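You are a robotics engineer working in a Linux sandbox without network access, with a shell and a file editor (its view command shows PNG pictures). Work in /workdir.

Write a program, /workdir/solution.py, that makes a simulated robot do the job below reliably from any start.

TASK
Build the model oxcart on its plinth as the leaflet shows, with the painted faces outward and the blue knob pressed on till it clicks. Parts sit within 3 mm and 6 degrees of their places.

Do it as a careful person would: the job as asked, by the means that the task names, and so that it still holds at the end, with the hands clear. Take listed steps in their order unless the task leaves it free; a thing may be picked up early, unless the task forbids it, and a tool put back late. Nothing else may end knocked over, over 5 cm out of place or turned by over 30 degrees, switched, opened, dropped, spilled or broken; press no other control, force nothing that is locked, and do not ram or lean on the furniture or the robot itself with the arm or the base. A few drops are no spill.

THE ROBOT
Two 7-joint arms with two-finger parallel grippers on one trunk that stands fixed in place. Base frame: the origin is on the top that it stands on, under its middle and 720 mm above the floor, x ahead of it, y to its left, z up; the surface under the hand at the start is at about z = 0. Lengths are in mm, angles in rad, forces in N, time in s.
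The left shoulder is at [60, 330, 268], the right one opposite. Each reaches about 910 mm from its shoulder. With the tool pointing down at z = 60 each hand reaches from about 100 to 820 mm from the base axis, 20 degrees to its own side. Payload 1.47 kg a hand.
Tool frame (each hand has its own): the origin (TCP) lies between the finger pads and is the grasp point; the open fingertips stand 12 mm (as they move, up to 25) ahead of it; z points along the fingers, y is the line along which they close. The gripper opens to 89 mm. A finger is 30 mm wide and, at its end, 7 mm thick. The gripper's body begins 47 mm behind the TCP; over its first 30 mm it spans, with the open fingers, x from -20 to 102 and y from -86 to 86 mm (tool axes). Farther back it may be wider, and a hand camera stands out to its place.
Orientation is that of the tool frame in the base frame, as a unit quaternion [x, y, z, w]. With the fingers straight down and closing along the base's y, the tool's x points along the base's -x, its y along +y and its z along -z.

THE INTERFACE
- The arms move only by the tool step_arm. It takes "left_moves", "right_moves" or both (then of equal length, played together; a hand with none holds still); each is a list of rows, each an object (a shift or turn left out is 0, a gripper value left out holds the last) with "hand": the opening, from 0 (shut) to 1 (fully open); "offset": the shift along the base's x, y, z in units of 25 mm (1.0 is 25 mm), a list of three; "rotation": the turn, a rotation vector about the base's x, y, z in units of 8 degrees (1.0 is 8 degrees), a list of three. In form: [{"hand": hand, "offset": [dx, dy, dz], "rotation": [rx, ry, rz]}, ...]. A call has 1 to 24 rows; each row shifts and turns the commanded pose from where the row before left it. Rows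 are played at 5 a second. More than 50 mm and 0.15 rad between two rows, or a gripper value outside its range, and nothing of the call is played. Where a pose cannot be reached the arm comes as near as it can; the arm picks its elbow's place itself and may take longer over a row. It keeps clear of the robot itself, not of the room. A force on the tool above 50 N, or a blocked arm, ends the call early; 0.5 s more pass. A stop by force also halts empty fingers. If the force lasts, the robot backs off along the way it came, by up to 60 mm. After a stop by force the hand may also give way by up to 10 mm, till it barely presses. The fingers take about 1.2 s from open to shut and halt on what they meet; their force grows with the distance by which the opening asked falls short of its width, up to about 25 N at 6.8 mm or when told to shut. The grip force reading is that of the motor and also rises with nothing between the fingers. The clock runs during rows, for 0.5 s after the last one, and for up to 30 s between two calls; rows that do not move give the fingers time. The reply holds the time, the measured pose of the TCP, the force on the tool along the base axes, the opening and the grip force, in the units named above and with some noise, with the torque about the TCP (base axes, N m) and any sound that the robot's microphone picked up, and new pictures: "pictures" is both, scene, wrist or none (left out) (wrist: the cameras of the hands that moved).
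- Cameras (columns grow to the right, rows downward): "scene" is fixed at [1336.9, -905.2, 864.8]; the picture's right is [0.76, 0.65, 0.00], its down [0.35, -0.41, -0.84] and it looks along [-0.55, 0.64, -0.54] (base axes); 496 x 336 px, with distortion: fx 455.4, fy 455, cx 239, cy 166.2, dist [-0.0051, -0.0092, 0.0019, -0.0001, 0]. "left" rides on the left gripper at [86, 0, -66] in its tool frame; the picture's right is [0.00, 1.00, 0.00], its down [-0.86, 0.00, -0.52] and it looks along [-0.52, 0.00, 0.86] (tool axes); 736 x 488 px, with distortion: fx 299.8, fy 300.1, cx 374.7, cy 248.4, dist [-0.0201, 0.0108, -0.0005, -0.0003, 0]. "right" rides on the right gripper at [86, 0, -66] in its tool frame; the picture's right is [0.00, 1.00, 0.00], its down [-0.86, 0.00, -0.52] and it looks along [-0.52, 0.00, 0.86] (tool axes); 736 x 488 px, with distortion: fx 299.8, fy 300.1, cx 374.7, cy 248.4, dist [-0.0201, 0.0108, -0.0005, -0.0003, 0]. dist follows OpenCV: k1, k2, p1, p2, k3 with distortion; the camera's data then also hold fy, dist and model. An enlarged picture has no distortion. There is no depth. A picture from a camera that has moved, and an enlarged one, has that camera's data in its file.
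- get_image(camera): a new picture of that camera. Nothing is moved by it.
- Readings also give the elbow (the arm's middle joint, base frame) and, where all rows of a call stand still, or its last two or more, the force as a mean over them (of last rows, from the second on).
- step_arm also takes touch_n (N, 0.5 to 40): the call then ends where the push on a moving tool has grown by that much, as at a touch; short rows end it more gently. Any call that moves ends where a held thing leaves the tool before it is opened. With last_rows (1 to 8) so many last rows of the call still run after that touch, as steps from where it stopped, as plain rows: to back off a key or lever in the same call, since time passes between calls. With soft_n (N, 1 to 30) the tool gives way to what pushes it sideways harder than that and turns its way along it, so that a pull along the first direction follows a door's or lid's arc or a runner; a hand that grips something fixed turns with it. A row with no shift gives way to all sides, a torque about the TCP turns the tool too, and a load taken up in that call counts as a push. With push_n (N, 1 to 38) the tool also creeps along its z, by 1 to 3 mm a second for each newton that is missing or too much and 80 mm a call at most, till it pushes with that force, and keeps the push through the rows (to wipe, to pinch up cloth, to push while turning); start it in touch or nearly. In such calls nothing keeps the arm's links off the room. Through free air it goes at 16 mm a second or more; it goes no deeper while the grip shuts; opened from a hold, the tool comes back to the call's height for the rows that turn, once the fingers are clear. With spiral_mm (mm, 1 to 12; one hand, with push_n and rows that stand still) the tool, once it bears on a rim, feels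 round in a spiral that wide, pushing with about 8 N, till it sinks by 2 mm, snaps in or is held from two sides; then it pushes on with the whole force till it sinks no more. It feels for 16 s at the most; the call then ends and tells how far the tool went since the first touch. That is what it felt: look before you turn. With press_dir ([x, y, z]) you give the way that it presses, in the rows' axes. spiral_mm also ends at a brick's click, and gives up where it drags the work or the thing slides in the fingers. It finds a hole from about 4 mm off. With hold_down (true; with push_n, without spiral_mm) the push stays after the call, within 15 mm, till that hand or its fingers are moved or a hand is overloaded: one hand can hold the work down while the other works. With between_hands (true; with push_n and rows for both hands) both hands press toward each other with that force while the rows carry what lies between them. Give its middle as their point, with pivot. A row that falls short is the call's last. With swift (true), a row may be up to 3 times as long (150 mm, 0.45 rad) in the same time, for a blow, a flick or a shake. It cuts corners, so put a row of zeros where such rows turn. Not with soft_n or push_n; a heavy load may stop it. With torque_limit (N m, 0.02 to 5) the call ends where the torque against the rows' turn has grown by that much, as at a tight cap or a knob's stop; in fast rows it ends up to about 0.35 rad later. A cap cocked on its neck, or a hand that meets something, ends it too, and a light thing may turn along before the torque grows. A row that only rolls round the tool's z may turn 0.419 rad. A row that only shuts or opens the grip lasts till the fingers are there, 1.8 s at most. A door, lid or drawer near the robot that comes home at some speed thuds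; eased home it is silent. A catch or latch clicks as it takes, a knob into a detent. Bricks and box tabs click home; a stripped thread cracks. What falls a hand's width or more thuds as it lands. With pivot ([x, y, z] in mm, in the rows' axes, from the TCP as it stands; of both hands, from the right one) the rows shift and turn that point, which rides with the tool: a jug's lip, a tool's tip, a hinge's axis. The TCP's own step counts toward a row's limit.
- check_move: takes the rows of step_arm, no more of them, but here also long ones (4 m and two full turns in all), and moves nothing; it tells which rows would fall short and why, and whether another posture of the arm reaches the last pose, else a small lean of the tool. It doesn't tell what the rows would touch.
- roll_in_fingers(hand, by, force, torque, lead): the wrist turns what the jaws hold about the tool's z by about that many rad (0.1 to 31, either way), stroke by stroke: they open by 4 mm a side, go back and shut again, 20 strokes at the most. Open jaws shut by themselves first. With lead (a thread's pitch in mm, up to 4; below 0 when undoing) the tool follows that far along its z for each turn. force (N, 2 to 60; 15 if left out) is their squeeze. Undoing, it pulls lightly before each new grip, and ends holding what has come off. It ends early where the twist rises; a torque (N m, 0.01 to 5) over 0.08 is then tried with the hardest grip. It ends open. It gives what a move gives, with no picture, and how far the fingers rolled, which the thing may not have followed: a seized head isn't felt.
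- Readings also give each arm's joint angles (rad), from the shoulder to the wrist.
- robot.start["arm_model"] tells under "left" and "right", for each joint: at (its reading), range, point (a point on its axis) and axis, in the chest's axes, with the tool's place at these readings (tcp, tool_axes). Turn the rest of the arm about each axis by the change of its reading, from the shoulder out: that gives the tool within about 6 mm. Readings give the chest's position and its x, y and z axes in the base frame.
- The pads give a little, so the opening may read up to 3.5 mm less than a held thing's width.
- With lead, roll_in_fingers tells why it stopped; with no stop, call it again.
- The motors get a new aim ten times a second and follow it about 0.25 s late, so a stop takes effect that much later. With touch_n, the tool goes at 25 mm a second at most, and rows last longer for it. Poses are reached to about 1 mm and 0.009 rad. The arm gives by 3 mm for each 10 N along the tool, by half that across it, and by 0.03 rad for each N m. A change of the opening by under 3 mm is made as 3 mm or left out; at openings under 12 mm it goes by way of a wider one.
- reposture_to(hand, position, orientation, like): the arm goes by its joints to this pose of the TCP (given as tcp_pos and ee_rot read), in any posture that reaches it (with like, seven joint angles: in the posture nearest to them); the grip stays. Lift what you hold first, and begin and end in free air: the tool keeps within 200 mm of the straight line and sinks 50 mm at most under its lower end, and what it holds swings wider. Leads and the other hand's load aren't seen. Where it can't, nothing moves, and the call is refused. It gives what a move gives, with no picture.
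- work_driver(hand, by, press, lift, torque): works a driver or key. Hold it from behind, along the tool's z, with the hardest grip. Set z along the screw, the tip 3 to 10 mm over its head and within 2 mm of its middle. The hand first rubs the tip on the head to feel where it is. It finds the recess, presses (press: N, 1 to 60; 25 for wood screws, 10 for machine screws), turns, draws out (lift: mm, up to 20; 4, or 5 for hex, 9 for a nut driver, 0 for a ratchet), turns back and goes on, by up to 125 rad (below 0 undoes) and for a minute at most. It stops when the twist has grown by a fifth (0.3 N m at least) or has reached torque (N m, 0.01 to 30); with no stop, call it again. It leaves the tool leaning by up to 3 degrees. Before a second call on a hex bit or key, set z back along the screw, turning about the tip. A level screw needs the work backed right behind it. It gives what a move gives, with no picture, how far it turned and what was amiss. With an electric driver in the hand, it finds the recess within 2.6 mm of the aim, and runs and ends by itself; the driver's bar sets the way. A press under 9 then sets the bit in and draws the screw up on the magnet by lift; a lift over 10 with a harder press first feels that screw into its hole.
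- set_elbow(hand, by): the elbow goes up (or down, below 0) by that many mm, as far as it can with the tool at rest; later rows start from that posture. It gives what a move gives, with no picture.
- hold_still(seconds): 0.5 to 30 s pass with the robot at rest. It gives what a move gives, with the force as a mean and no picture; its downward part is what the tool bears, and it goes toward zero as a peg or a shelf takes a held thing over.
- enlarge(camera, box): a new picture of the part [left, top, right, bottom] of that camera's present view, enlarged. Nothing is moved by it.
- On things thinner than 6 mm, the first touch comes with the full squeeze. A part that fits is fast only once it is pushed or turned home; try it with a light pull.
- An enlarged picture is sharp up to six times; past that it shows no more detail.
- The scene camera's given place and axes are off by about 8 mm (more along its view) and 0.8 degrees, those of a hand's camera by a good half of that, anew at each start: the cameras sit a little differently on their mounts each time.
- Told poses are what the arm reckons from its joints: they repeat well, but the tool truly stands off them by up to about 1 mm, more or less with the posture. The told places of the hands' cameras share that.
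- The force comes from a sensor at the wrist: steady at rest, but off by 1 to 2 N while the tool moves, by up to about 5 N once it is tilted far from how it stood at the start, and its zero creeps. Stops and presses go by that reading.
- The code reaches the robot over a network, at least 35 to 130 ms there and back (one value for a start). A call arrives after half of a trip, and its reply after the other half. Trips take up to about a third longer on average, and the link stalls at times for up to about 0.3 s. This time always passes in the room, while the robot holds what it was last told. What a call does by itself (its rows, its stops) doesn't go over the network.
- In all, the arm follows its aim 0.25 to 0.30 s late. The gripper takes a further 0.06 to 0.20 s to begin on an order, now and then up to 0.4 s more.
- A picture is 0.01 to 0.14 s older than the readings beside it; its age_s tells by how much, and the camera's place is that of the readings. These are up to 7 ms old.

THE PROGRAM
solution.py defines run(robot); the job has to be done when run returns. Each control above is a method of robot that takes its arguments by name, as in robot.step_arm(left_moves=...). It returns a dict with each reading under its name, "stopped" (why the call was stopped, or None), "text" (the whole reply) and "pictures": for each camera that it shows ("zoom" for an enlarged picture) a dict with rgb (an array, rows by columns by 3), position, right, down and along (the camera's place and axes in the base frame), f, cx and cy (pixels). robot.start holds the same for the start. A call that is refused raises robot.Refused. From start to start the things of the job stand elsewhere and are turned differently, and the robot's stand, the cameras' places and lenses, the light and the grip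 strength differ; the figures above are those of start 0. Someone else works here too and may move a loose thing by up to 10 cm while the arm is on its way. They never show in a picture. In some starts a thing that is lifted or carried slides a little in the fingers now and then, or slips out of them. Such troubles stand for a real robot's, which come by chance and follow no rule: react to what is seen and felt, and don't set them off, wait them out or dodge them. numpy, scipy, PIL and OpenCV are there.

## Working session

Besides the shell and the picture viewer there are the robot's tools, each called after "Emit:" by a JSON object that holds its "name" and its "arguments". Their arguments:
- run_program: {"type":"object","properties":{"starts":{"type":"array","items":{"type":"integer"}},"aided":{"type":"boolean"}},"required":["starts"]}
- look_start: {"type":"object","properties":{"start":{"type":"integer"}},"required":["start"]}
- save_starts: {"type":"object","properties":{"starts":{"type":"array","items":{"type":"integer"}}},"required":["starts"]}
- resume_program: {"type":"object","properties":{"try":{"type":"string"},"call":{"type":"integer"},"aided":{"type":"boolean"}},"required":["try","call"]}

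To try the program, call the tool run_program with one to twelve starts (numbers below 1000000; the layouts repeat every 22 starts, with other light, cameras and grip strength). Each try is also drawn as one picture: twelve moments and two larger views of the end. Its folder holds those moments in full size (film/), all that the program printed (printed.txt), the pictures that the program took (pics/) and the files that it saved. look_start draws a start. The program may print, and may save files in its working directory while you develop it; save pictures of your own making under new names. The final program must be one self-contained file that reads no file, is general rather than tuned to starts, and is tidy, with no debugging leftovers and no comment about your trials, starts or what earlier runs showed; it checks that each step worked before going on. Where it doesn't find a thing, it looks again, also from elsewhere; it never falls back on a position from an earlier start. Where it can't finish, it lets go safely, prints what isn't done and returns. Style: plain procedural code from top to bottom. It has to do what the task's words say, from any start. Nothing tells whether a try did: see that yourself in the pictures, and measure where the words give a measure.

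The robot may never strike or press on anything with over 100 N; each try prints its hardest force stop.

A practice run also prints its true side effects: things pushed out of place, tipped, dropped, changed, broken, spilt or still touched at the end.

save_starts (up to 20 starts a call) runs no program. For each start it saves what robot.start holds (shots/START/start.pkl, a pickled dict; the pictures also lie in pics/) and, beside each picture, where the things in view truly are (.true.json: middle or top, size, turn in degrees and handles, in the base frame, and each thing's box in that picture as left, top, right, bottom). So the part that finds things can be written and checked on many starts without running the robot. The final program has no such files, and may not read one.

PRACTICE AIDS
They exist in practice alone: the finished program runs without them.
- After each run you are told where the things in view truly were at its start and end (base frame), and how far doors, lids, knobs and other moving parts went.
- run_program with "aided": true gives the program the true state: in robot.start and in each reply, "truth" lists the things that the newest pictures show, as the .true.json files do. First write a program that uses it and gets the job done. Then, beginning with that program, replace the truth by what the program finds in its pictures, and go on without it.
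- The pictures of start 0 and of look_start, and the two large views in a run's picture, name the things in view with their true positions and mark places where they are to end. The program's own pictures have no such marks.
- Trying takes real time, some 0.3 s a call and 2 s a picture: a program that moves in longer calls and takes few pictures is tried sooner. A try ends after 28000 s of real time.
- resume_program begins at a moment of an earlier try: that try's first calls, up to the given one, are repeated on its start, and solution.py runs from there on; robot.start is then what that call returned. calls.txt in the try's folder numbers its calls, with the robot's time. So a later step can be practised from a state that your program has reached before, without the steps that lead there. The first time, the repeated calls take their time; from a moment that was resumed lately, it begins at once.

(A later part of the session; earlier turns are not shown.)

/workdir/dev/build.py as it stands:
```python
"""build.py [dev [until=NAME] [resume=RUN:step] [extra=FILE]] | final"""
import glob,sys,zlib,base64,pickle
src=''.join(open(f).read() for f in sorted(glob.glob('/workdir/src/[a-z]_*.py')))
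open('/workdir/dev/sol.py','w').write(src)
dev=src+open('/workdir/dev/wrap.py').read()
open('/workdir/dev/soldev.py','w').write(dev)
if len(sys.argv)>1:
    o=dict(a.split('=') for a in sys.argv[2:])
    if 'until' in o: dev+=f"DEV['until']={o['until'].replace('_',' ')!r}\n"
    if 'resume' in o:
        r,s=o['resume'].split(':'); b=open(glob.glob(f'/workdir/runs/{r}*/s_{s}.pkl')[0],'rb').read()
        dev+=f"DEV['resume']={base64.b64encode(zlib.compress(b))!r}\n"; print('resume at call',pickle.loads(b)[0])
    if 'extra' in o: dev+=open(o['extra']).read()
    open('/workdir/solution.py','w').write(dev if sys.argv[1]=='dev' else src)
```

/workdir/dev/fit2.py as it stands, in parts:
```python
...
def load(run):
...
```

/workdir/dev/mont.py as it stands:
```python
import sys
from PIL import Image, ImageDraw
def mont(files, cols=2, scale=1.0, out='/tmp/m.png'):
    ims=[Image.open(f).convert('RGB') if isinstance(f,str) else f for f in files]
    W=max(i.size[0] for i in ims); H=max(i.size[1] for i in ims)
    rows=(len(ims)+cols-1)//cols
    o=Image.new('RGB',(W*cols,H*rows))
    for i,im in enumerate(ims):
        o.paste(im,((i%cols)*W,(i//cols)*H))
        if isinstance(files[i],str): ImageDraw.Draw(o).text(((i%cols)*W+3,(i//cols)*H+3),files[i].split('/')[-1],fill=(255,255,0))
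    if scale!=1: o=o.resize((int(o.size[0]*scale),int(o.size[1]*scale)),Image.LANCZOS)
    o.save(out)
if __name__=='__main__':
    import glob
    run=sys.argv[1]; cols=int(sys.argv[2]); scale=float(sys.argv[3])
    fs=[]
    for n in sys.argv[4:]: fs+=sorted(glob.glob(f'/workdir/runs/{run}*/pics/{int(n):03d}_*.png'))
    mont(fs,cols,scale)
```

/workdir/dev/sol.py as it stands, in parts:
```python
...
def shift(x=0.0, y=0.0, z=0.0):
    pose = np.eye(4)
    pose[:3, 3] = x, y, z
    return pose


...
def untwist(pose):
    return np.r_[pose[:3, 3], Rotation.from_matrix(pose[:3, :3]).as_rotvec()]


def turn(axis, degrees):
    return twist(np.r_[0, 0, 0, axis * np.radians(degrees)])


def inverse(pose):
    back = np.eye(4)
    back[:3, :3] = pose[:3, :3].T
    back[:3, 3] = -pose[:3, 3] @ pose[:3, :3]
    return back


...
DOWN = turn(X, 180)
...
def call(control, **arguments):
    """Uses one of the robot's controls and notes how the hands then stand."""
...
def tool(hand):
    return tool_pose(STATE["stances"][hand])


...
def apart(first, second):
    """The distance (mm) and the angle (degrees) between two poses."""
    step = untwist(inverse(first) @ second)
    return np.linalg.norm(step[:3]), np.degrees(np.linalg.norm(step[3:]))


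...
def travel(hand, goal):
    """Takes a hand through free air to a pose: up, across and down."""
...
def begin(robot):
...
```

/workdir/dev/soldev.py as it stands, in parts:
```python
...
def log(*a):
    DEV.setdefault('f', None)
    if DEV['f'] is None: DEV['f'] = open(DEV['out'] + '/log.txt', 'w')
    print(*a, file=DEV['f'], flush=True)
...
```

```bash
cd /workdir/runs/010_start0; ls | head -30 | tr '\n' ' '; grep -v "^   " log.txt | cut -c1-260 | head -60; awk '/== left wheel/{f=1} f' log.txt | grep "^   " | cut -c1-200 | sed -n 12,60p
```

```text
calls.txt film film.png log.txt o0056.jpg o0069.jpg o0080.jpg o0090.jpg o0100.jpg o0117.jpg o0122.jpg o0137.jpg o0148.jpg o0158.jpg o0168.jpg o0180.jpg o0184.jpg o0194.jpg o0198.jpg o0209.jpg o0219.jpg o0229.jpg o0233.jpg o0240.jpg pics printed.txt replies.pkl s_chassis.pkl s_left_wheel.pkl solution.py  search full_wheel_tray 16 0.45[ 401. -290.    0.    2.    1.] 0.44[ 401. -290.    0.    2.    1.] cpu 15
 search full_body_tray 16 0.50[446. 160.  -0.   0.   1.] 0.50[446. 160.  -0.   0.   1.] cpu 28
 search plinth 16 0.45[471. -19.  -0.  -2.   0.] 0.31[471. -20.  -0. 178.   0.] cpu 38
 search leaflet 16 0.62[297. -45.   0.   4.   1.] 0.61[297. -45.   0.   4.   1.] cpu 49
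 search yoke 16 0.83[ 648.  187.    7. -180.    1.] 0.83[648. 187.   7.   0.   2.] 0.82[648. 187.   7.   0.   1.] cpu 56
 search bar 16 0.79[561. 186.   8.   0.   0.] 0.79[561. 186.   8.   0.   1.] 0.78[ 561.  186.    8. -180.    0.] cpu 62
 search bar 16 0.77[ 604.  187.    8. -180.    5.] 0.77[604. 187.   8.   0.   5.] 0.77[ 604.  187.    8. -180.    5.] cpu 67
 search sack 16 0.60[603. 404.   3. 128.  12.] 0.60[603. 404.   3. -19.  12.] 0.59[ 603.  404.    3. -174.   12.] cpu 71
 search sack 16 0.60[453. 473.  -0. 177.   0.] 0.59[ 453.  473.   -0. -140.    0.] 0.59[453. 473.  -0.  24.   1.] cpu 74
 search knob 16 0.73[ 483. -519.   -0.  122.    1.] 0.71[ 483. -519.   -0. -180.    1.] 0.70[ 483. -519.   -0.  155.    1.] cpu 76
 search pin 16 0.59[ 664. -118.    0.  153.    1.] 0.59[ 664. -118.    0.  -72.    1.] 0.58[678. -12.   0. -99.   1.] cpu 80
 search pin 16 0.58[678. -12.   0. -30.   1.] 0.57[678. -12.   0. 171.   1.] 0.57[ 678.  -12.    0. -110.    1.] cpu 83
 mounts [-2.93 -5.08  0.77 -0.04 -0.3  -0.18] [ 1.81 -3.7   1.64  0.36 -0.42 -0.63]
== chassis call 50 cpu 83
 take right [ 399.2 -291.9   26.3    2.1    0.1] tool [ 441.2 -290.4   41.3    2.1    0.1] cost 0.08 open 34 cpu 83
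  fit [56] wheel_tray[-0.3 -0.2  0.5  0.  -0.4 -0. ][  0.92   0.72 182.  ] chassis[-0.2 -0.1  0.4 -0.1 -0.1 -0. ][  0.98   0.82 374.  ] wheel[ 0.5  0.2  0.8 -0.1  0.4 -0.5][  0.91   0.91 169.  ]
  fit [69] plinth[-0.4 -0.3 -0.   0.  -0.2  0. ][  0.93   0.8  129.  ] chassis[-0.3 -0.1 -0.8 -0.2 -0.6 -0.1][  0.94   0.68 262.  ]
  fit [80] plinth[-0.8  0.   0.   0.  -0.  -0. ][  0.95   0.8  109.  ] chassis[-0.   0.1  0.3  0.1  0.2 -0. ][  0.98   0.7  264.  ]
  fit [90] plinth[ 0.8  0.2 -0.  -0.1  0.  -0. ][  0.96   0.78 109.  ] chassis[ 0.2  0.1 -0.1  0.1 -0.1 -0. ][  0.98   0.71 264.  ]
  fit [100] plinth[-0.7 -0.1  0.   0.  -0.   0. ][  0.95   0.79 108.  ] chassis[-0.2 -0.1  0.1 -0.   0.1 -0. ][  0.98   0.69 262.  ]
  fit [117] plinth[-0.3  0.1 -0.   0.1  0.1  0. ][  0.91   0.72 116.  ] chassis[ 0.5 -0.1 -0.2 -0.   0.1 -0.1][  0.98   0.81 374.  ]
 confirm chassis [ 1.11 -0.31 -0.35  0.02 -0.1   0.07]
== left wheel call 117 cpu 85
 take right [ 507.  -203.    63.3    1.7    0.5] tool [ 550.3 -201.8   87.1    1.7    0.5] cost 0.25 open 29.4 cpu 87
  fit [122] wheel_tray[-0.3 -0.3 -0.  -0.1  0.2  0. ][  0.96   0.79 383.  ] wheel[-0.8  0.  -0.6 -0.4  0.2  0.2][  0.99   0.6  232.  ] wheel[ 0.5  0.6 -0.1  0.3 -0.2 -0.2][  0.94   0.87 264.  ]
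  fit [137] plinth[ 0.1 -1.1 -0.  -0.   0.1 -0.7][ 0.88  0.68 80.  ] wheel[-0.3  0.  -0.1 -0.2 -0.   0.1][ 0.82  0.56 98.  ]
  fit [148] plinth[ 0.4 -0.1 -0.  -0.1  0.   0.2][ 0.88  0.68 77.  ] wheel[ 0.1 -0.   0.2  0.3 -0.   0.1][ 0.76  0.56 93.  ]
  fit [158] plinth[-0.4  0.   0.   0.   0.  -0.1][ 0.89  0.68 77.  ] wheel[-0.  0.  0.  0. -0.  0.][ 0.69  0.53 93.  ]
  fit [168] plinth[ 0.6  0.3 -0.   0.  -0.1  0.3][ 0.83  0.66 78.  ] wheel[ 0.  -0.   0.2 -0.   0.  -0. ][ 0.72  0.57 92.  ]
  fit [180] plinth[-0.4 -0.5  0.   0.   0.   0.1][ 0.86  0.65 79.  ] wheel[ 0.1  0.  -0.1  0.  -0.  -0. ][ 0.59  0.57 92.  ]
  fit [184] plinth[ 0.1  0.  -0.   0.   0.  -0.1][ 0.88  0.68 77.  ] wheel[-0.  -0.   0.1 -0.  -0.  -0. ][ 0.67  0.56 91.  ]
  fit [194] plinth[-0.2  0.3  0.  -0.  -0.   0.1][ 0.88  0.68 79.  ] wheel[ 0.  0.  0. -0.  0.  0.][ 0.69  0.56 95.  ]
  fit [198] plinth[-0.  -1.9 -0.   0.  -0.   0.3][ 0.9   0.67 81.  ] wheel[ 0.  -0.  -0.1  0.   0.   0. ][ 0.69  0.58 93.  ]
  fit [209] plinth[ 0.2  0.3  0.   0.  -0.  -0.1][ 0.85  0.65 79.  ] wheel[ 0.1  0.  -0.1  0.1  0.   0. ][ 0.74  0.57 91.  ]
  fit [219] plinth[-0.2 -0.5  0.  -0.1 -0.   0.2][ 0.85  0.7  79.  ] wheel[ 0.   0.  -0.1 -0.   0.  -0. ][ 0.75  0.56 96.  ]
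  fit [229] plinth[-0.1 -0.  -0.   0.  -0.  -0. ][ 0.86  0.65 79.  ] wheel[-0.  -0.   0.1  0.   0.  -0. ][ 0.75  0.56 89.  ]
  fit [233] plinth[-0.2 -1.9 -0.   0.   0.   0.3][ 0.89  0.68 79.  ] wheel[-0.2 -0.   0.1 -0.  -0.   0. ][ 0.7   0.57 91.  ]
  fit [240] plinth[ 0.8  1.   0.  -0.   0.2 -0.3][  0.86   0.77 114.  ] wheel[ 0.5 -4.6 -1.7 -2.8  0.1  3.1][  0.41   0.13 334.  ]
 TROUBLE 240 the wheel does not sit in its place
 confirm left wheel [-0.01 40.47 -2.44 -2.89 -0.02  3.14]
 search wheel 3 0.10[374. 117.  52.   0.  19.] 0.08[377. 127.  12. -77.  88.] 0.07[376. 128.  12. -88.  89.] cpu 91
Traceback (most recent call last):
  File "solution.py", line 1554, in run
  File "solution.py", line 1479, in run
  File "solution.py", line 1545, in build
  File "solution.py", line 1358, in build
  File "solution.py", line 1087, in find_again
  File "solution.py", line 1045, in find
  File "solution.py", line 1525, in search
  File "solution.py", line 712, in search
  File "solution.py", line 690, in rough_guesses
TypeError: can't multiply sequence by non-int of type 'numpy.bool'

   130 step1 r[ 548.9 -201.7   86.1    1.7    0.2] w10.9 F[ 0.8 -0.1  0.6] 
   131 hold r[ 548.9 -201.7   86.1    1.7    0.2] w10.9 F[ 0.6 -0.1  0.6] 
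   132 step7 r[ 549.4 -201.4  125.6    1.7    0.1] w10.9 F[ 0.4  0.1 -0.5] 
   133 step2 r[ 548.8 -201.7  178.4    1.7    0.2] w10.9 F[ 0.3 -0.1 -0.8] 
   134 repo r[469.2 111.5 179.   -1.8   0.2] w10.9 F[ 0.9  0.2 -0.3] 
   135 step3 r[469.8 111.6 100.9  -1.7   0.3] w11.2 F[ 1.7 -2.   8.9] 
   136 hold r[469.8 111.6 100.7  -1.7   0.2] w11.2 F[ 1.8 -1.9  8.4] 
   138 step3 r[467.9  98.1  97.3  -1.9   1. ] w11.2 F[ 2.3 -0.1  8.6] 
   139 hold r[466.6  94.1  90.6  -1.6   0.4] w11.2 F[ 1.5 -3.1  1.8] 
   140 step1 r[466.9  98.7  97.4  -2.5   1. ] w11.2 F[0.3 0.6 3.7] 
   141 hold r[467.   98.6  97.3  -2.5   1. ] w10.9 F[0.2 0.2 3.7] 
   142 step1 r[467.3  96.5  96.7  -2.4   1.1] w10.9 F[-0.5  0.7  4.3] 
   143 hold r[467.4  96.3  96.6  -2.4   1. ] w10.9 F[-0.6  0.7  4.4] 
   144 step1 r[467.   95.2  94.1  -1.9   0.2] w10.9 F[ 0.4 -0.1 -0.6] 
   145 hold r[467.   95.1  93.6  -1.9   0.2] w10.9 F[ 0.5 -0.1 -0.6] 
   146 step1 r[468.   95.7  95.3  -2.4   0.5] w10.9 F[ 0.3 -0.1 -0.6] 
   147 hold r[467.9  95.6  95.2  -2.4   0.5] w10.9 F[ 0.3 -0.1 -0.6] 
   149 hold r[467.9  95.6  95.3  -2.4   0.5] w10.9 F[ 0.3 -0.2 -0.6] 
   150 step1 r[467.8  95.6  96.1  -1.9   0.4] w10.9 F[ 0.6  0.2 -0.4] 
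   151 hold r[467.5  95.7  96.   -1.9   0.4] w10.9 F[ 0.6  0.  -0.4] 
   152 step1 r[467.4  95.8  94.6  -1.9   0.4] w10.9 F[ 0.4  0.  -0.5] 
   153 hold r[467.5  95.4  95.4  -2.4   0.5] w10.9 F[ 0.6  0.  -0.1] 
   154 step1 r[468.4  96.3  95.1  -1.8   0.4] w10.9 F[ 0.6 -0.1 -0.4] 
   155 hold r[468.3  96.3  95.1  -1.8   0.4] w10.9 F[ 0.4  0.  -0.4] 
   156 step1 r[467.7  95.7  94.9  -2.4   0.4] w10.9 F[ 0.6  0.  -0.2] 
   157 hold r[467.6  95.7  94.9  -2.4   0.4] w10.9 F[ 0.7 -0.1 -0.2] 
   159 hold r[467.6  95.7  94.8  -2.4   0.4] w10.9 F[ 0.8 -0.1 -0.2] 
   160 step1 r[467.6  95.5  95.5  -1.9   0.5] w10.9 F[ 0.3 -0.1 -0.5] 
   161 hold r[467.6  95.5  95.5  -1.9   0.5] w10.9 F[ 0.4  0.1 -0.4] 
   162 step1 r[467.9  95.6  95.4  -2.4   0.7] w10.9 F[ 0.7 -0.1 -0.4] 
   163 hold r[467.7  95.6  95.3  -2.4   0.7] w10.9 F[ 0.5 -0.1 -0.5] 
   164 step1 r[467.6  95.6  95.1  -1.9   0.4] w10.9 F[ 0.5  0.2 -0.5] 
   165 hold r[467.7  95.5  95.1  -1.9   0.4] w10.9 F[ 0.6  0.2 -0.4] 
   166 step1 r[467.7  95.6  94.7  -2.4   0.2] w10.9 F[ 0.4  0.  -0.3] 
   167 hold r[467.6  95.6  94.6  -2.4   0.4] w10.9 F[ 0.5  0.  -0.3] 
   169 hold r[467.6  95.6  94.8  -2.4   0.4] w10.9 F[ 0.5  0.  -0.2] 
   170 step1 r[467.   96.2  96.1  -1.8   0.6] w10.9 F[ 0.4 -0.1 -0.6] 
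   171 hold r[467.1  96.2  96.1  -1.8   0.6] w10.9 F[ 0.4 -0.1 -0.5] 
   172 step1 r[467.7  95.7  94.7  -1.9   0.3] w10.9 F[ 0.6 -0.1 -0.2] 
   173 hold r[467.5  95.7  94.6  -1.9   0.4] w10.9 F[ 0.5  0.  -0.2] 
   174 step1 r[468.4  96.4  94.4  -1.9   0.5] w10.9 F[ 0.7  0.  -0.1] 
   175 hold r[468.5  96.3  94.4  -1.9   0.5] w10.9 F[ 0.6 -0.1  0. ] 
   176 step1 r[467.7  95.7  95.2  -1.9   0.1] w10.9 F[ 0.3 -0.2 -0.2] 
   177 step24 touch_n=4 r[466.9  91.1  95.7  -1.9   0.3] w10.9 F[ 0.1  0.  -0.2] stopped in row 6 (right hand): the force on the tool changed by as much as was asked; the commanded pose now lies on th
   178 hold r[466.9  91.4  95.6  -1.9   0.3] w10.9 F[ 0.3  0.1 -0.3] 
   179 hold r[466.9  91.4  95.6  -1.9   0.3] w10.9 F[ 0.1  0.2 -0.2] 
   181 step1 r[466.5  95.4  95.2  -1.9   0.3] w10.9 F[ 0.3 -0.1 -0.2] 
   182 hold r[466.7  95.2  95.1  -1.9   0.3] w10.9 F[ 0.4  0.1 -0.2] 
   183 hold r[466.7  95.2  95.1  -1.9   0.3] w10.9 F[ 0.5 -0.2 -0.1] 
```

```bash
cd /workdir/dev; cat > om.py <<'E'
import sys,glob
from mont import mont
fs=[f for n in sys.argv[4:] for f in glob.glob(f'/workdir/runs/{sys.argv[1]}*/o{int(n):04d}.jpg')] if sys.argv[1]!='t' else [f'/tmp/rp/o{int(n):04d}.jpg' for n in sys.argv[4:]]
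from PIL import Image
mont([Image.open(f) for f in fs],int(sys.argv[2]),float(sys.argv[3]))
E
python om.py 010 2 1 80 122 180 240
```

```text
(no output)
```

View /tmp/m.png

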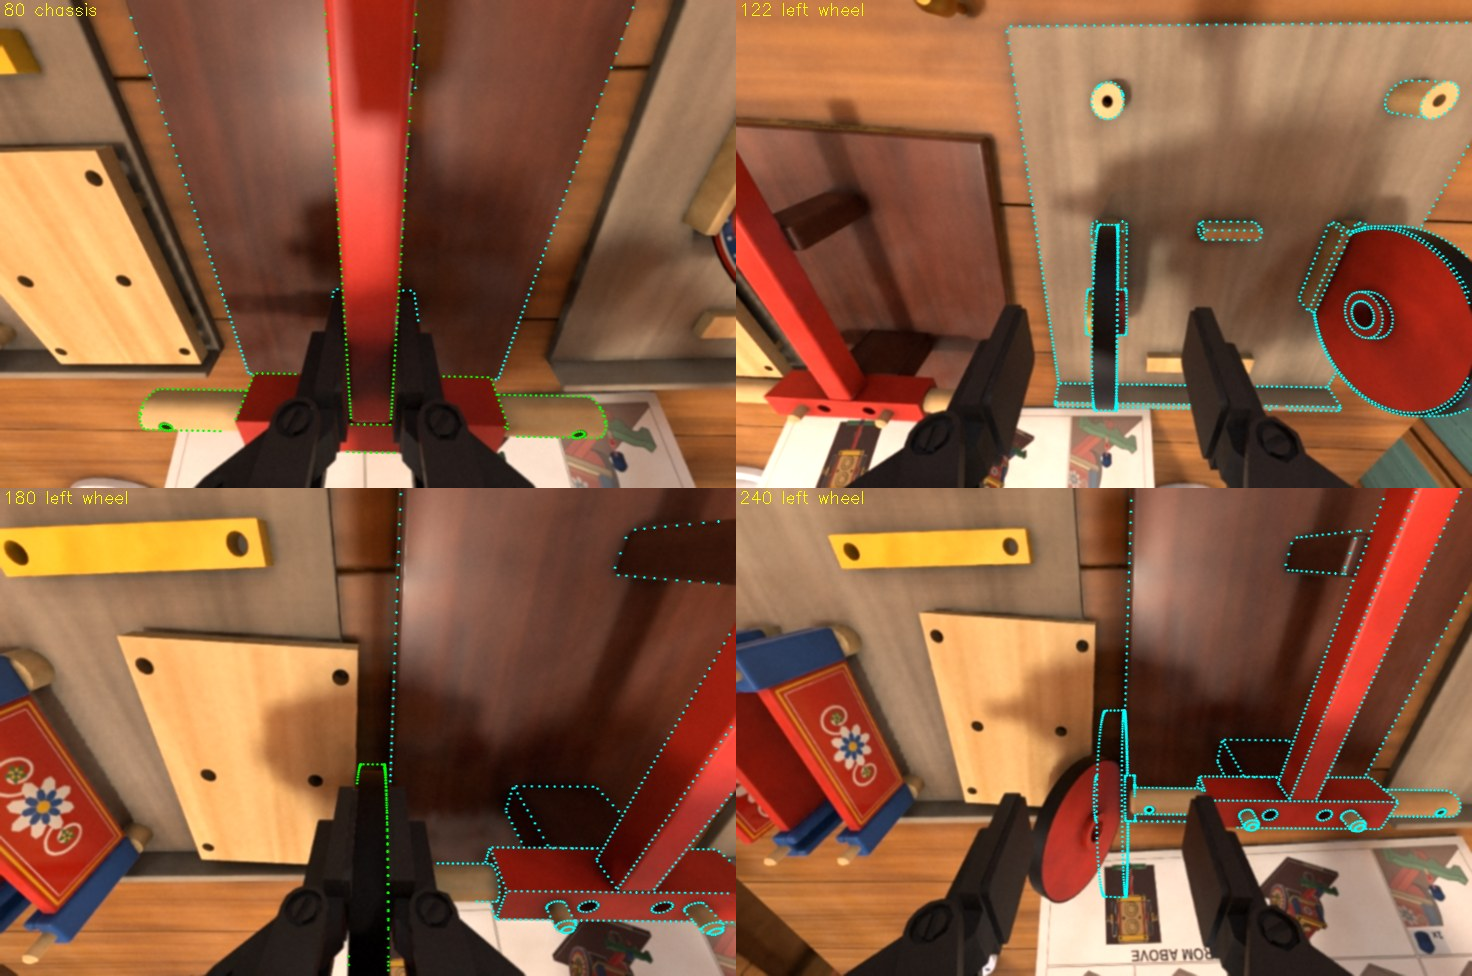

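```bash
cd /workdir/dev; cat > x1.py <<'E'
def run(robot):
    begin(robot); h='right'
    travel(h, shift(480,-60,200)@turn(Z,20)@DOWN); call('hold_still',seconds=1)
    T0=tool(h); cmd=np.zeros(6)
    def do(tag,rows,**k):
        nonlocal cmd
        call('step_arm',right_moves=[dict(offset=list(np.array(r[:3])/25),rotation=list(np.array(r[3:])/8)) for r in rows],**k); cmd=cmd+np.sum(rows,0)
        a=tool(h); call('hold_still',seconds=0.5); T=tool(h)
        m=np.r_[(T-T0)[:3,3],np.degrees(untwist(T@inverse(T0))[3:])]
        log('X',tag,cmd,m-cmd,'creep %.2f'%apart(a,T)[0])
    for i in range(6): do('A',[[0.2,0,0,0,0,0]])
    for i in range(4): do('A-',[[-0.3,0,0,0,0,0]])
    for i in range(5): do('B',[[0.3*(-1)**(i//2),0.2,-3,0,0,0]])
    for i in range(6): do('C',[[0,0,0,0,0,0.15]])
    for i in range(4): do('C2',[[0,0,-3,0.15,0,-0.15]])
    for i in range(5): do('D',[[0.2,-0.2,4,0,0,0],[0,0,-2,0,0,0],[0,0,-2,0,0,0]])
    for i in range(4): do('E',[[0,0,4,0.15,0,2.15],[0,0,-2,0,0,-1],[0,0,-2,0,0,-1]])
    for i in range(4): do('F',[[0,0,-1.5,0,0,0]]*6,touch_n=4)
    for i in range(3): do('G',[[0,1.5,0,0,0,0]]*6,touch_n=4)
    for i in range(3): do('H',[[0,0,-0.5,0,0,0]]*6,touch_n=4)
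E
python build.py dev extra=x1.py
```

```text
(no output)
```

Emit:
{"name": "run_program", "arguments": {"starts": [0], "aided": true}}

```text
start 0: the program ran to its end; ended at 107 s after 90 calls; force stops 0; side effects: none; picture: runs/011_start0/film.png
truly, at the start (base frame, mm): dark plinth middle [472.0, -18.0, 37.0], turned 88.0 degrees; red chassis middle [488.0, -289.0, 40.0], turned 92.0 degrees; painted wheel middle [513.0, -373.0, 63.0], turned -178.0 degrees; brass linchpin middle [664.0, -118.0, 21.0], turned -145.0 degrees; painted wheel middle [507.0, -202.0, 63.0], turned 2.0 degrees; brass linchpin middle [678.0, -12.0, 21.0], turned -22.0 degrees; cart floor middle [447.0, 161.0, 21.0], turned 90.0 degrees; painted cart side middle [450.0, 268.0, 50.0], turned -90.0 degrees; painted cart side middle [450.0, 313.0, 50.0], turned 90.0 degrees; painted end gate middle [414.0, 363.0, 37.0], turned -180.0 degrees; painted end gate middle [514.0, 364.0, 37.0], turned -180.0 degrees; little coffee sack middle [454.0, 473.0, 37.0], turned -59.0 degrees; little coffee sack middle [603.0, 411.0, 40.0], turned -154.0 degrees; yellow tie bar middle [561.0, 186.0, 14.0], turned 90.0 degrees; yellow tie bar middle [603.0, 186.0, 14.0], turned 90.0 degrees; green yoke middle [648.0, 186.0, 20.0], turned 90.0 degrees
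truly, at the end (base frame, mm): dark plinth middle [472.0, -18.0, 37.0], turned 88.0 degrees; red chassis middle [488.0, -289.0, 40.0], turned 92.0 degrees; painted wheel middle [513.0, -373.0, 63.0], turned -178.0 degrees; brass linchpin middle [664.0, -118.0, 21.0], turned -145.0 degrees; painted wheel middle [507.0, -202.0, 63.0], turned 2.0 degrees; brass linchpin middle [678.0, -12.0, 21.0], turned -22.0 degrees; cart floor middle [447.0, 161.0, 21.0], turned 90.0 degrees; painted cart side middle [450.0, 268.0, 50.0], turned -90.0 degrees; painted cart side middle [450.0, 313.0, 50.0], turned 90.0 degrees; painted end gate middle [414.0, 363.0, 37.0], turned -180.0 degrees; painted end gate middle [514.0, 364.0, 37.0], turned -180.0 degrees; little coffee sack middle [454.0, 473.0, 37.0], turned -59.0 degrees; little coffee sack middle [603.0, 411.0, 40.0], turned -154.0 degrees; yellow tie bar middle [561.0, 186.0, 14.0], turned 90.0 degrees; yellow tie bar middle [603.0, 186.0, 14.0], turned 90.0 degrees; green yoke middle [648.0, 186.0, 20.0], turned 90.0 degrees
```

```bash
cd /workdir/runs/011_start0; grep "^X" log.txt
```

```text
X A [0.2 0.  0.  0.  0.  0. ] [-0.2  0.   0.   0.   0.   0. ] creep 0.00
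X A [0.4 0.  0.  0.  0.  0. ] [0.6 0.8 0.1 0.  0.  0. ] creep 0.10
X A [0.6 0.  0.  0.  0.  0. ] [0.4 0.8 0.1 0.  0.  0. ] creep 0.00
X A [0.8 0.  0.  0.  0.  0. ] [ 0.8 -0.4  0.   0.   0.   0. ] creep 0.17
X A [1. 0. 0. 0. 0. 0.] [ 0.6 -0.4  0.   0.   0.   0. ] creep 0.00
X A [1.2 0.  0.  0.  0.  0. ] [ 0.4 -0.4  0.1  0.   0.   0. ] creep 0.00
X A- [0.9 0.  0.  0.  0.  0. ] [ 0.7 -0.4  0.   0.   0.   0. ] creep 0.00
X A- [0.6 0.  0.  0.  0.  0. ] [ 1.  -0.4  0.   0.   0.   0. ] creep 0.10
X A- [0.3 0.  0.  0.  0.  0. ] [0.6 0.8 0.1 0.  0.  0. ] creep 0.28
X A- [-0.  0.  0.  0.  0.  0.] [0.9 0.8 0.1 0.  0.  0. ] creep 0.00
X B [ 0.3  0.2 -3.   0.   0.   0. ] [0.5 0.3 1.  0.  0.  0. ] creep 0.14
X B [ 0.6  0.4 -6.   0.   0.   0. ] [0.4 0.3 0.6 0.  0.  0. ] creep 0.10
X B [ 0.3  0.6 -9.   0.   0.   0. ] [0.9 0.2 0.5 0.  0.  0. ] creep 0.10
X B [ -0.    0.8 -12.    0.    0.    0. ] [ 0.7 -0.1  0.5  0.   0.   0. ] creep 0.24
X B [  0.3   1.  -15.    0.    0.    0. ] [ 1.  -0.2  0.5  0.   0.   0. ] creep 0.32
X C [  0.3    1.   -15.     0.     0.     0.15] [ 1.   -0.2   0.5   0.    0.   -0.15] creep 0.00
X C [  0.3   1.  -15.    0.    0.    0.3] [ 1.   -0.2   0.4   0.   -0.    0.17] creep 0.00
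X C [  0.3    1.   -15.     0.     0.     0.45] [ 1.   -0.2   0.4   0.   -0.    0.02] creep 0.00
X C [  0.3   1.  -15.    0.    0.    0.6] [ 1.   -0.2   0.4   0.   -0.   -0.13] creep 0.00
X C [  0.3    1.   -15.     0.     0.     0.75] [ 1.   -0.2   0.4   0.   -0.   -0.28] creep 0.00
X C [  0.3   1.  -15.    0.    0.    0.9] [ 1.   -0.2   0.4   0.   -0.    0.04] creep 0.00
X C2 [  0.3    1.   -18.     0.15   0.     0.75] [ 1.   -0.3   0.3  -0.15 -0.    0.19] creep 0.42
X C2 [  0.3   1.  -21.    0.3   0.    0.6] [ 0.4  -0.5   0.4  -0.15 -0.21 -0.13] creep 0.17
X C2 [  0.3    1.   -24.     0.45   0.     0.45] [ 0.4  -0.3   0.7  -0.3  -0.21  0.02] creep 0.30
X C2 [  0.3   1.  -27.    0.6   0.    0.3] [ 1.   -0.3   0.5  -0.02 -0.01  0.17] creep 0.22
X D [  0.5   0.8 -27.    0.6   0.    0.3] [ 1.    0.    0.7  -0.02 -0.01  0.17] creep 0.10
X D [  0.7   0.6 -27.    0.6   0.    0.3] [ 1.    0.4   0.8  -0.02 -0.01  0.17] creep 0.14
X D [  0.9   0.4 -27.    0.6   0.    0.3] [ 0.6   0.6   0.7  -0.02 -0.01  0.17] creep 0.10
X D [  1.1   0.2 -27.    0.6   0.    0.3] [ 1.    0.1   0.3  -0.02 -0.01  0.17] creep 0.20
X D [  1.3   0.  -27.    0.6   0.    0.3] [ 1.    0.4   0.4  -0.02 -0.01  0.17] creep 0.10
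X E [  1.3    0.   -27.     0.75   0.     0.45] [ 0.3  -0.4   0.4  -0.17 -0.01 -0.09] creep 0.00
X E [  1.3   0.  -27.    0.9   0.    0.6] [ 0.8  -0.2   0.5  -0.03 -0.31 -0.02] creep 0.28
X E [  1.3    0.   -27.     1.05   0.     0.75] [ 0.7  -0.2   0.5  -0.18 -0.31  0.06] creep 0.30
X E [  1.3   0.  -27.    1.2   0.    0.9] [ 0.4   0.2   0.2  -0.1  -0.27 -0.07] creep 0.17
X F [  1.3   0.  -36.    1.2   0.    0.9] [ 0.4   0.1  -0.1  -0.1  -0.27 -0.07] creep 0.10
X F [  1.3   0.  -45.    1.2   0.    0.9] [ 0.4  -0.1   0.7  -0.1  -0.27 -0.07] creep 0.20
X F [  1.3   0.  -54.    1.2   0.    0.9] [ 0.4  -0.3   0.5  -0.1  -0.27 -0.07] creep 0.32
X F [  1.3   0.  -63.    1.2   0.    0.9] [ 0.6  -0.    0.   -0.1  -0.27 -0.07] creep 0.14
X G [  1.3   9.  -63.    1.2   0.    0.9] [ 0.4  -0.4   0.2  -0.1  -0.27  0.04] creep 0.37
X G [  1.3  18.  -63.    1.2   0.    0.9] [ 0.6   0.3  -0.2  -0.1  -0.27  0.04] creep 0.22
X G [  1.3  27.  -63.    1.2   0.    0.9] [ 0.3   0.4  -0.2  -0.1  -0.27  0.04] creep 0.30
X H [  1.3  27.  -66.    1.2   0.    0.9] [ 0.7   0.3   0.8  -0.1  -0.27  0.04] creep 0.10
X H [  1.3  27.  -69.    1.2   0.    0.9] [ 0.3   0.2   0.3  -0.1  -0.27  0.04] creep 0.22
X H [  1.3  27.  -72.    1.2   0.    0.9] [ 0.2   0.3   0.1  -0.1  -0.27  0.04] creep 0.10
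```

```bash
cd /workdir/runs/011_start0; python - <<'E'
import json,glob,numpy as np
np.set_printoptions(precision=3,suppress=True,linewidth=200)
print(open('calls.txt').read()[:200]); import os; print(os.listdir('.'))
E
cd /workdir/dev; sed -i "s/log('X',tag,cmd,m-cmd,'creep %.2f'%apart(a,T)\[0\])/log('X',tag,m.round(1),((STATE['stances'][h]['angles']-q0)*1000).round().astype(int))/; s/T0=tool(h); /T0=tool(h); q0=STATE['stances'][h]['angles']; /" x1.py
python - <<'E'
s=open('/workdir/dev/x1.py').read()
i=s.index('    for i in range(6): do(')
s=s[:i]+'''    for i in range(16): do('x',[[0.25,0,0,0,0,0]])
    for i in range(16): do('y',[[0,0.25,0,0,0,0]])
    for i in range(12): do('z',[[0,0,-0.25,0,0,0]])
'''
open('/workdir/dev/x1.py','w').write(s)
E
python build.py dev extra=x1.py
```

```text
1 4.0 s reposture_to
2 5.6 s hold_still
3 6.5 s step_arm
4 7.6 s hold_still
5 8.5 s step_arm
6 9.6 s hold_still
7 10.5 s step_arm
8 11.6 s hold_still
9 12.5 s step_arm
10 13.6 s hold_still
11 14.5 s s
['log.txt', 'film', 'calls.txt', 'solution.py', 'printed.txt', 'pics', 'film.png']
```

Emit:
{"name": "run_program", "arguments": {"starts": [0], "aided": true}}

```text
start 0: the program ran to its end; ended at 94 s after 90 calls; force stops 0; side effects: none; picture: runs/012_start0/film.png
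truly, at the start (base frame, mm): dark plinth middle [472.0, -18.0, 37.0], turned 88.0 degrees; red chassis middle [488.0, -289.0, 40.0], turned 92.0 degrees; painted wheel middle [513.0, -373.0, 63.0], turned -178.0 degrees; brass linchpin middle [664.0, -118.0, 21.0], turned -145.0 degrees; painted wheel middle [507.0, -202.0, 63.0], turned 2.0 degrees; brass linchpin middle [678.0, -12.0, 21.0], turned -22.0 degrees; cart floor middle [447.0, 161.0, 21.0], turned 90.0 degrees; painted cart side middle [450.0, 268.0, 50.0], turned -90.0 degrees; painted cart side middle [450.0, 313.0, 50.0], turned 90.0 degrees; painted end gate middle [414.0, 363.0, 37.0], turned -180.0 degrees; painted end gate middle [514.0, 364.0, 37.0], turned -180.0 degrees; little coffee sack middle [454.0, 473.0, 37.0], turned -59.0 degrees; little coffee sack middle [603.0, 411.0, 40.0], turned -154.0 degrees; yellow tie bar middle [561.0, 186.0, 14.0], turned 90.0 degrees; yellow tie bar middle [603.0, 186.0, 14.0], turned 90.0 degrees; green yoke middle [648.0, 186.0, 20.0], turned 90.0 degrees
truly, at the end (base frame, mm): dark plinth middle [472.0, -18.0, 37.0], turned 88.0 degrees; red chassis middle [488.0, -289.0, 40.0], turned 92.0 degrees; painted wheel middle [513.0, -373.0, 63.0], turned -178.0 degrees; brass linchpin middle [664.0, -118.0, 21.0], turned -145.0 degrees; painted wheel middle [507.0, -202.0, 63.0], turned 2.0 degrees; brass linchpin middle [678.0, -12.0, 21.0], turned -22.0 degrees; cart floor middle [447.0, 161.0, 21.0], turned 90.0 degrees; painted cart side middle [450.0, 268.0, 50.0], turned -90.0 degrees; painted cart side middle [450.0, 313.0, 50.0], turned 90.0 degrees; painted end gate middle [414.0, 363.0, 37.0], turned -180.0 degrees; painted end gate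 middle [514.0, 364.0, 37.0], turned -180.0 degrees; little coffee sack middle [454.0, 473.0, 37.0], turned -59.0 degrees; little coffee sack middle [603.0, 411.0, 40.0], turned -154.0 degrees; yellow tie bar middle [561.0, 186.0, 14.0], turned 90.0 degrees; yellow tie bar middle [603.0, 186.0, 14.0], turned 90.0 degrees; green yoke middle [648.0, 186.0, 20.0], turned 90.0 degrees
```

```bash
cd /workdir/runs/012_start0; grep "^X" log.txt
```

```text
X x [0. 0. 0. 0. 0. 0.] [0 0 0 0 0 0 0]
X x [1.  0.8 0.1 0.  0.  0. ] [ 1  3  0 -4 -1  0  0]
X x [1.  0.8 0.1 0.  0.  0. ] [ 1  3  0 -4 -1  0  0]
X x [ 1.6 -0.4  0.   0.   0.   0. ] [ 0  3  0 -4 -1  0 -2]
X x [ 1.6 -0.4  0.   0.   0.   0. ] [ 0  3  0 -4 -1  0 -2]
X x [ 1.6 -0.4  0.1  0.   0.   0. ] [ 0  3  0 -4 -1  0 -2]
X x [ 1.6 -0.4  0.   0.   0.   0. ] [ 0  3  0 -4 -1  0 -2]
X x [ 1.6 -0.4  0.   0.   0.   0. ] [ 0  3  0 -4 -1  0 -2]
X x [2.3 0.7 0.1 0.  0.  0. ] [ 0  7  0 -7 -1  0 -2]
X x [2.4 0.7 0.1 0.  0.  0. ] [ 0  7  0 -7 -1  0 -2]
X x [2.4 0.7 0.1 0.  0.  0. ] [ 0  7  0 -7 -1  0 -2]
X x [ 2.9 -0.3 -0.2  0.   0.   0. ] [-2  7  0 -9 -1  0 -3]
X x [ 2.9 -0.3 -0.2  0.   0.   0. ] [-2  7  0 -9 -1  0 -3]
X x [ 2.9 -0.3 -0.2  0.   0.   0. ] [-2  7  0 -9 -1  0 -3]
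X x [ 3.7  0.3 -0.2  0.   0.   0. ] [ -2  10   0 -12  -1   2  -3]
X x [ 3.7  0.4 -0.2  0.   0.   0. ] [ -2  10   0 -12  -1   2  -3]
X y [ 3.7  0.3 -0.2  0.   0.   0. ] [ -2  10   0 -12  -1   2  -3]
X y [ 3.7  0.3 -0.2  0.   0.   0. ] [ -2  10   0 -12  -1   2  -3]
X y [ 3.7  0.4 -0.2  0.   0.   0. ] [ -2  10   0 -12  -1   2  -3]
X y [ 3.7  0.4 -0.2  0.   0.   0. ] [ -2  10   0 -12  -1   2  -3]
X y [ 3.7  0.3 -0.2  0.   0.   0. ] [ -2  10   0 -12  -1   2  -3]
X y [3.7 1.8 0.  0.  0.  0. ] [  0  14   0 -16  -1   2   0]
X y [3.7 1.8 0.  0.  0.  0. ] [  0  14   0 -16  -1   2   0]
X y [3.7 1.8 0.  0.  0.  0. ] [  0  14   0 -16  -1   2   0]
X y [3.7 1.8 0.  0.  0.  0. ] [  0  14   0 -16  -1   2   0]
X y [3.7 1.8 0.  0.  0.  0. ] [  0  14   0 -16  -1   2   0]
X y [3.7 1.8 0.  0.  0.  0. ] [  0  14   0 -16  -1   2   0]
X y [3.7 1.8 0.  0.  0.  0. ] [  0  14   0 -16  -1   2   0]
X y [3.8 3.1 0.8 0.  0.  0. ] [  1  16   2 -21  -1   6   2]
X y [3.8 3.1 0.8 0.  0.  0. ] [  1  16   2 -21  -1   6   2]
X y [3.8 3.1 0.8 0.  0.  0. ] [  1  16   2 -21  -1   6   2]
X y [3.8 3.1 0.8 0.  0.  0. ] [  1  16   2 -21  -1   6   2]
X z [ 4.   3.2 -0.1  0.   0.   0. ] [  1  16   2 -19  -1   2   2]
X z [ 4.   3.2 -0.2  0.   0.   0. ] [  1  16   2 -19  -1   2   2]
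X z [ 4.   3.2 -0.2  0.   0.   0. ] [  1  16   2 -19  -1   2   2]
X z [ 4.   3.2 -0.2  0.   0.   0. ] [  1  16   2 -19  -1   2   2]
X z [ 4.   3.2 -0.2  0.   0.   0. ] [  1  16   2 -19  -1   2   2]
X z [ 3.7  3.3 -1.2  0.   0.   0. ] [  1  17   2 -17  -1   0   2]
X z [ 3.7  3.3 -1.2  0.   0.   0. ] [  1  17   2 -17  -1   0   2]
X z [ 3.7  3.3 -1.2  0.   0.   0. ] [  1  17   2 -17  -1   0   2]
X z [ 3.7  3.3 -1.2  0.   0.   0. ] [  1  17   2 -17  -1   0   2]
X z [ 3.7  3.3 -1.2  0.   0.   0. ] [  1  17   2 -17  -1   0   2]
X z [ 3.8  3.2 -2.2  0.   0.   0. ] [  1  17   2 -16  -1  -3   2]
X z [ 3.8  3.2 -2.2  0.   0.   0. ] [  1  17   2 -16  -1  -3   2]
```

```bash
cd /workdir/runs/010_start0; python - <<'E'
import pickle
n,s,R,_=pickle.load(open('replies.pkl','rb'))
print(R[176][1]['text']); print(R[176][1]['stopped']); print(R[129][1]['text'][:200]); print(list(R[178][1].keys()),R[179][1].keys(),R[179][1]['text'])
E
grep -n "^   1[01][0-9] " log.txt | cut -c1-130
```

```text
clock: 248.4
left_tcp_pos: [329.3, 499.5, 299.8]
left_ee_rot: [-0.706, 0.708, 0.001, 0.001]
left_ft_force: [-0.1, 0.7, -0.4]
left_torque: [-0.1, 0.0, 0.0]
left_width: 88.8
left_gripper_force: 0.0
left_joint angles: [-0.578, -0.553, 0.014, 2.34, 0.005, 1.351, -2.142]
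left_elbow: [-31.0, 270.0, 545.3]
right_tcp_pos: [466.9, 91.1, 95.3]
right_ee_rot: [1.0, -0.017, 0.0, -0.003]
right_ft_force: [0.1, 0.0, -0.2]
right_torque: [0.0, 0.0, -0.01]
right_width: 10.9
right_gripper_force: 24.4
right_joint angles: [0.785, 0.527, 0.019, 1.717, -0.007, 0.894, 0.841]
right_elbow: [196.0, -193.1, 495.0]
right joints allow a turn about the tool's z of: [2.793, -4.363]
chest position: [-0.2, -0.2, 268.2]
chest axes: [[1.0, 0.0, 0.0], [0.0, 1.0, 0.0], [0.0, 0.0, 1.0]]
stopped in row 6 (right hand): the force on the tool changed by as much as was asked; the commanded pose now lies on the row's line, as far along as the tool got
stopped in row 6 (right hand): the force on the tool changed by as much as was asked; the commanded pose now lies on the row's line, as far along as the tool got
clock: 199.0
left_tcp_pos: [329.7, 499.1, 299.7]
left_ee_rot: [-0.706, 0.708, 0.001, 0.001]
left_ft_force: [-0.2, 0.5, -0.1]
left_mean force: [-0.16, 0.55, -0.11]
left_torque: [-0.08, -0.02, 0.0]
left
['stopped', 'text', 'clock', 'left_tcp_pos', 'left_ee_rot', 'left_ft_force', 'left_mean force', 'left_torque', 'left_width', 'left_gripper_force', 'left_joint angles', 'left_elbow', 'right_tcp_pos', 'right_ee_rot', 'right_ft_force', 'right_mean force', 'right_torque', 'right_width', 'right_gripper_force', 'right_joint angles', 'right_elbow', 'chest position', 'chest axes', 'pictures'] dict_keys(['stopped', 'text', 'taken', 'pictures']) taken
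100:   101 hold r[463.9 -17.5 101.7  -1.4   0.7] w15.8 F[ 0.3  0.  -0.3] 
101:   102 step1 r[462.8 -17.9 101.6  -1.9   0.4] w15.8 F[ 0.1  0.  -0.7] 
102:   103 hold r[462.8 -17.9 101.6  -1.9   0.4] w15.8 F[ 0.1  0.  -0.7] 
103:   104 step1 r[463.2 -18.1 102.1  -1.4   0.4] w15.8 F[ 0.3  0.1 -0.7] 
104:   105 hold r[463.  -18.2 101.7  -1.4   0.4] w15.8 F[ 0.3  0.2 -0.7] 
105:   106 step1 r[463.8 -17.5 101.6  -1.4   0.7] w15.8 F[ 0.4  0.1 -0.3] 
106:   107 hold r[463.8 -17.5 101.7  -1.4   0.7] w15.8 F[ 0.4  0.2 -0.4] 
107:   108 step1 r[463.2 -18.2 102.2  -1.9   0.4] w15.8 F[ 0.4 -0.1 -0.7] 
108:   109 step12 touch_n=4 r[463.7 -18.1  85.6  -1.4   0.6] w15.8 F[ 0.1 -0.4  1.4] stopped in row 12 (right hand): the force on 
109:   110 hold r[463.8 -18.   85.7  -1.4   0.4] w15.8 F[0.4 0.1 1. ] 
110:   111 step1 r[462.4 -18.   85.8  -1.4   0.4] w34.0 F[0.7 0.1 0.3] 
111:   112 hold r[462.4 -18.   85.7  -1.4   0.4] w34.0 F[ 0.6 -0.1  0.3] 
112:   113 step6 r[463.4 -17.9 141.2  -1.4   0.4] w34.0 F[0.7 0.2 0.3] 
113:   114 step1 r[463.4 -17.9 141.1  -1.4   0.4] w60.1 F[0.6 0.2 0.4] 
114:   115 hold r[463.4 -17.9 141.1  -1.4   0.4] w60.1 F[0.7 0.2 0.5] 
115:   116 hold r[463.4 -17.9 141.1  -1.4   0.4] w60.1 F[0.7 0.3 0.2] 
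120:   118 step1 r[463.4 -18.2 170.2  -1.4   0.4] w60.1 F[ 0.4 -0.2  0.2] 
121:   119 repo r[ 550.2 -201.1  171.3    1.7    0.5] w60.1 F[0.3 0.2 0.5] 
```

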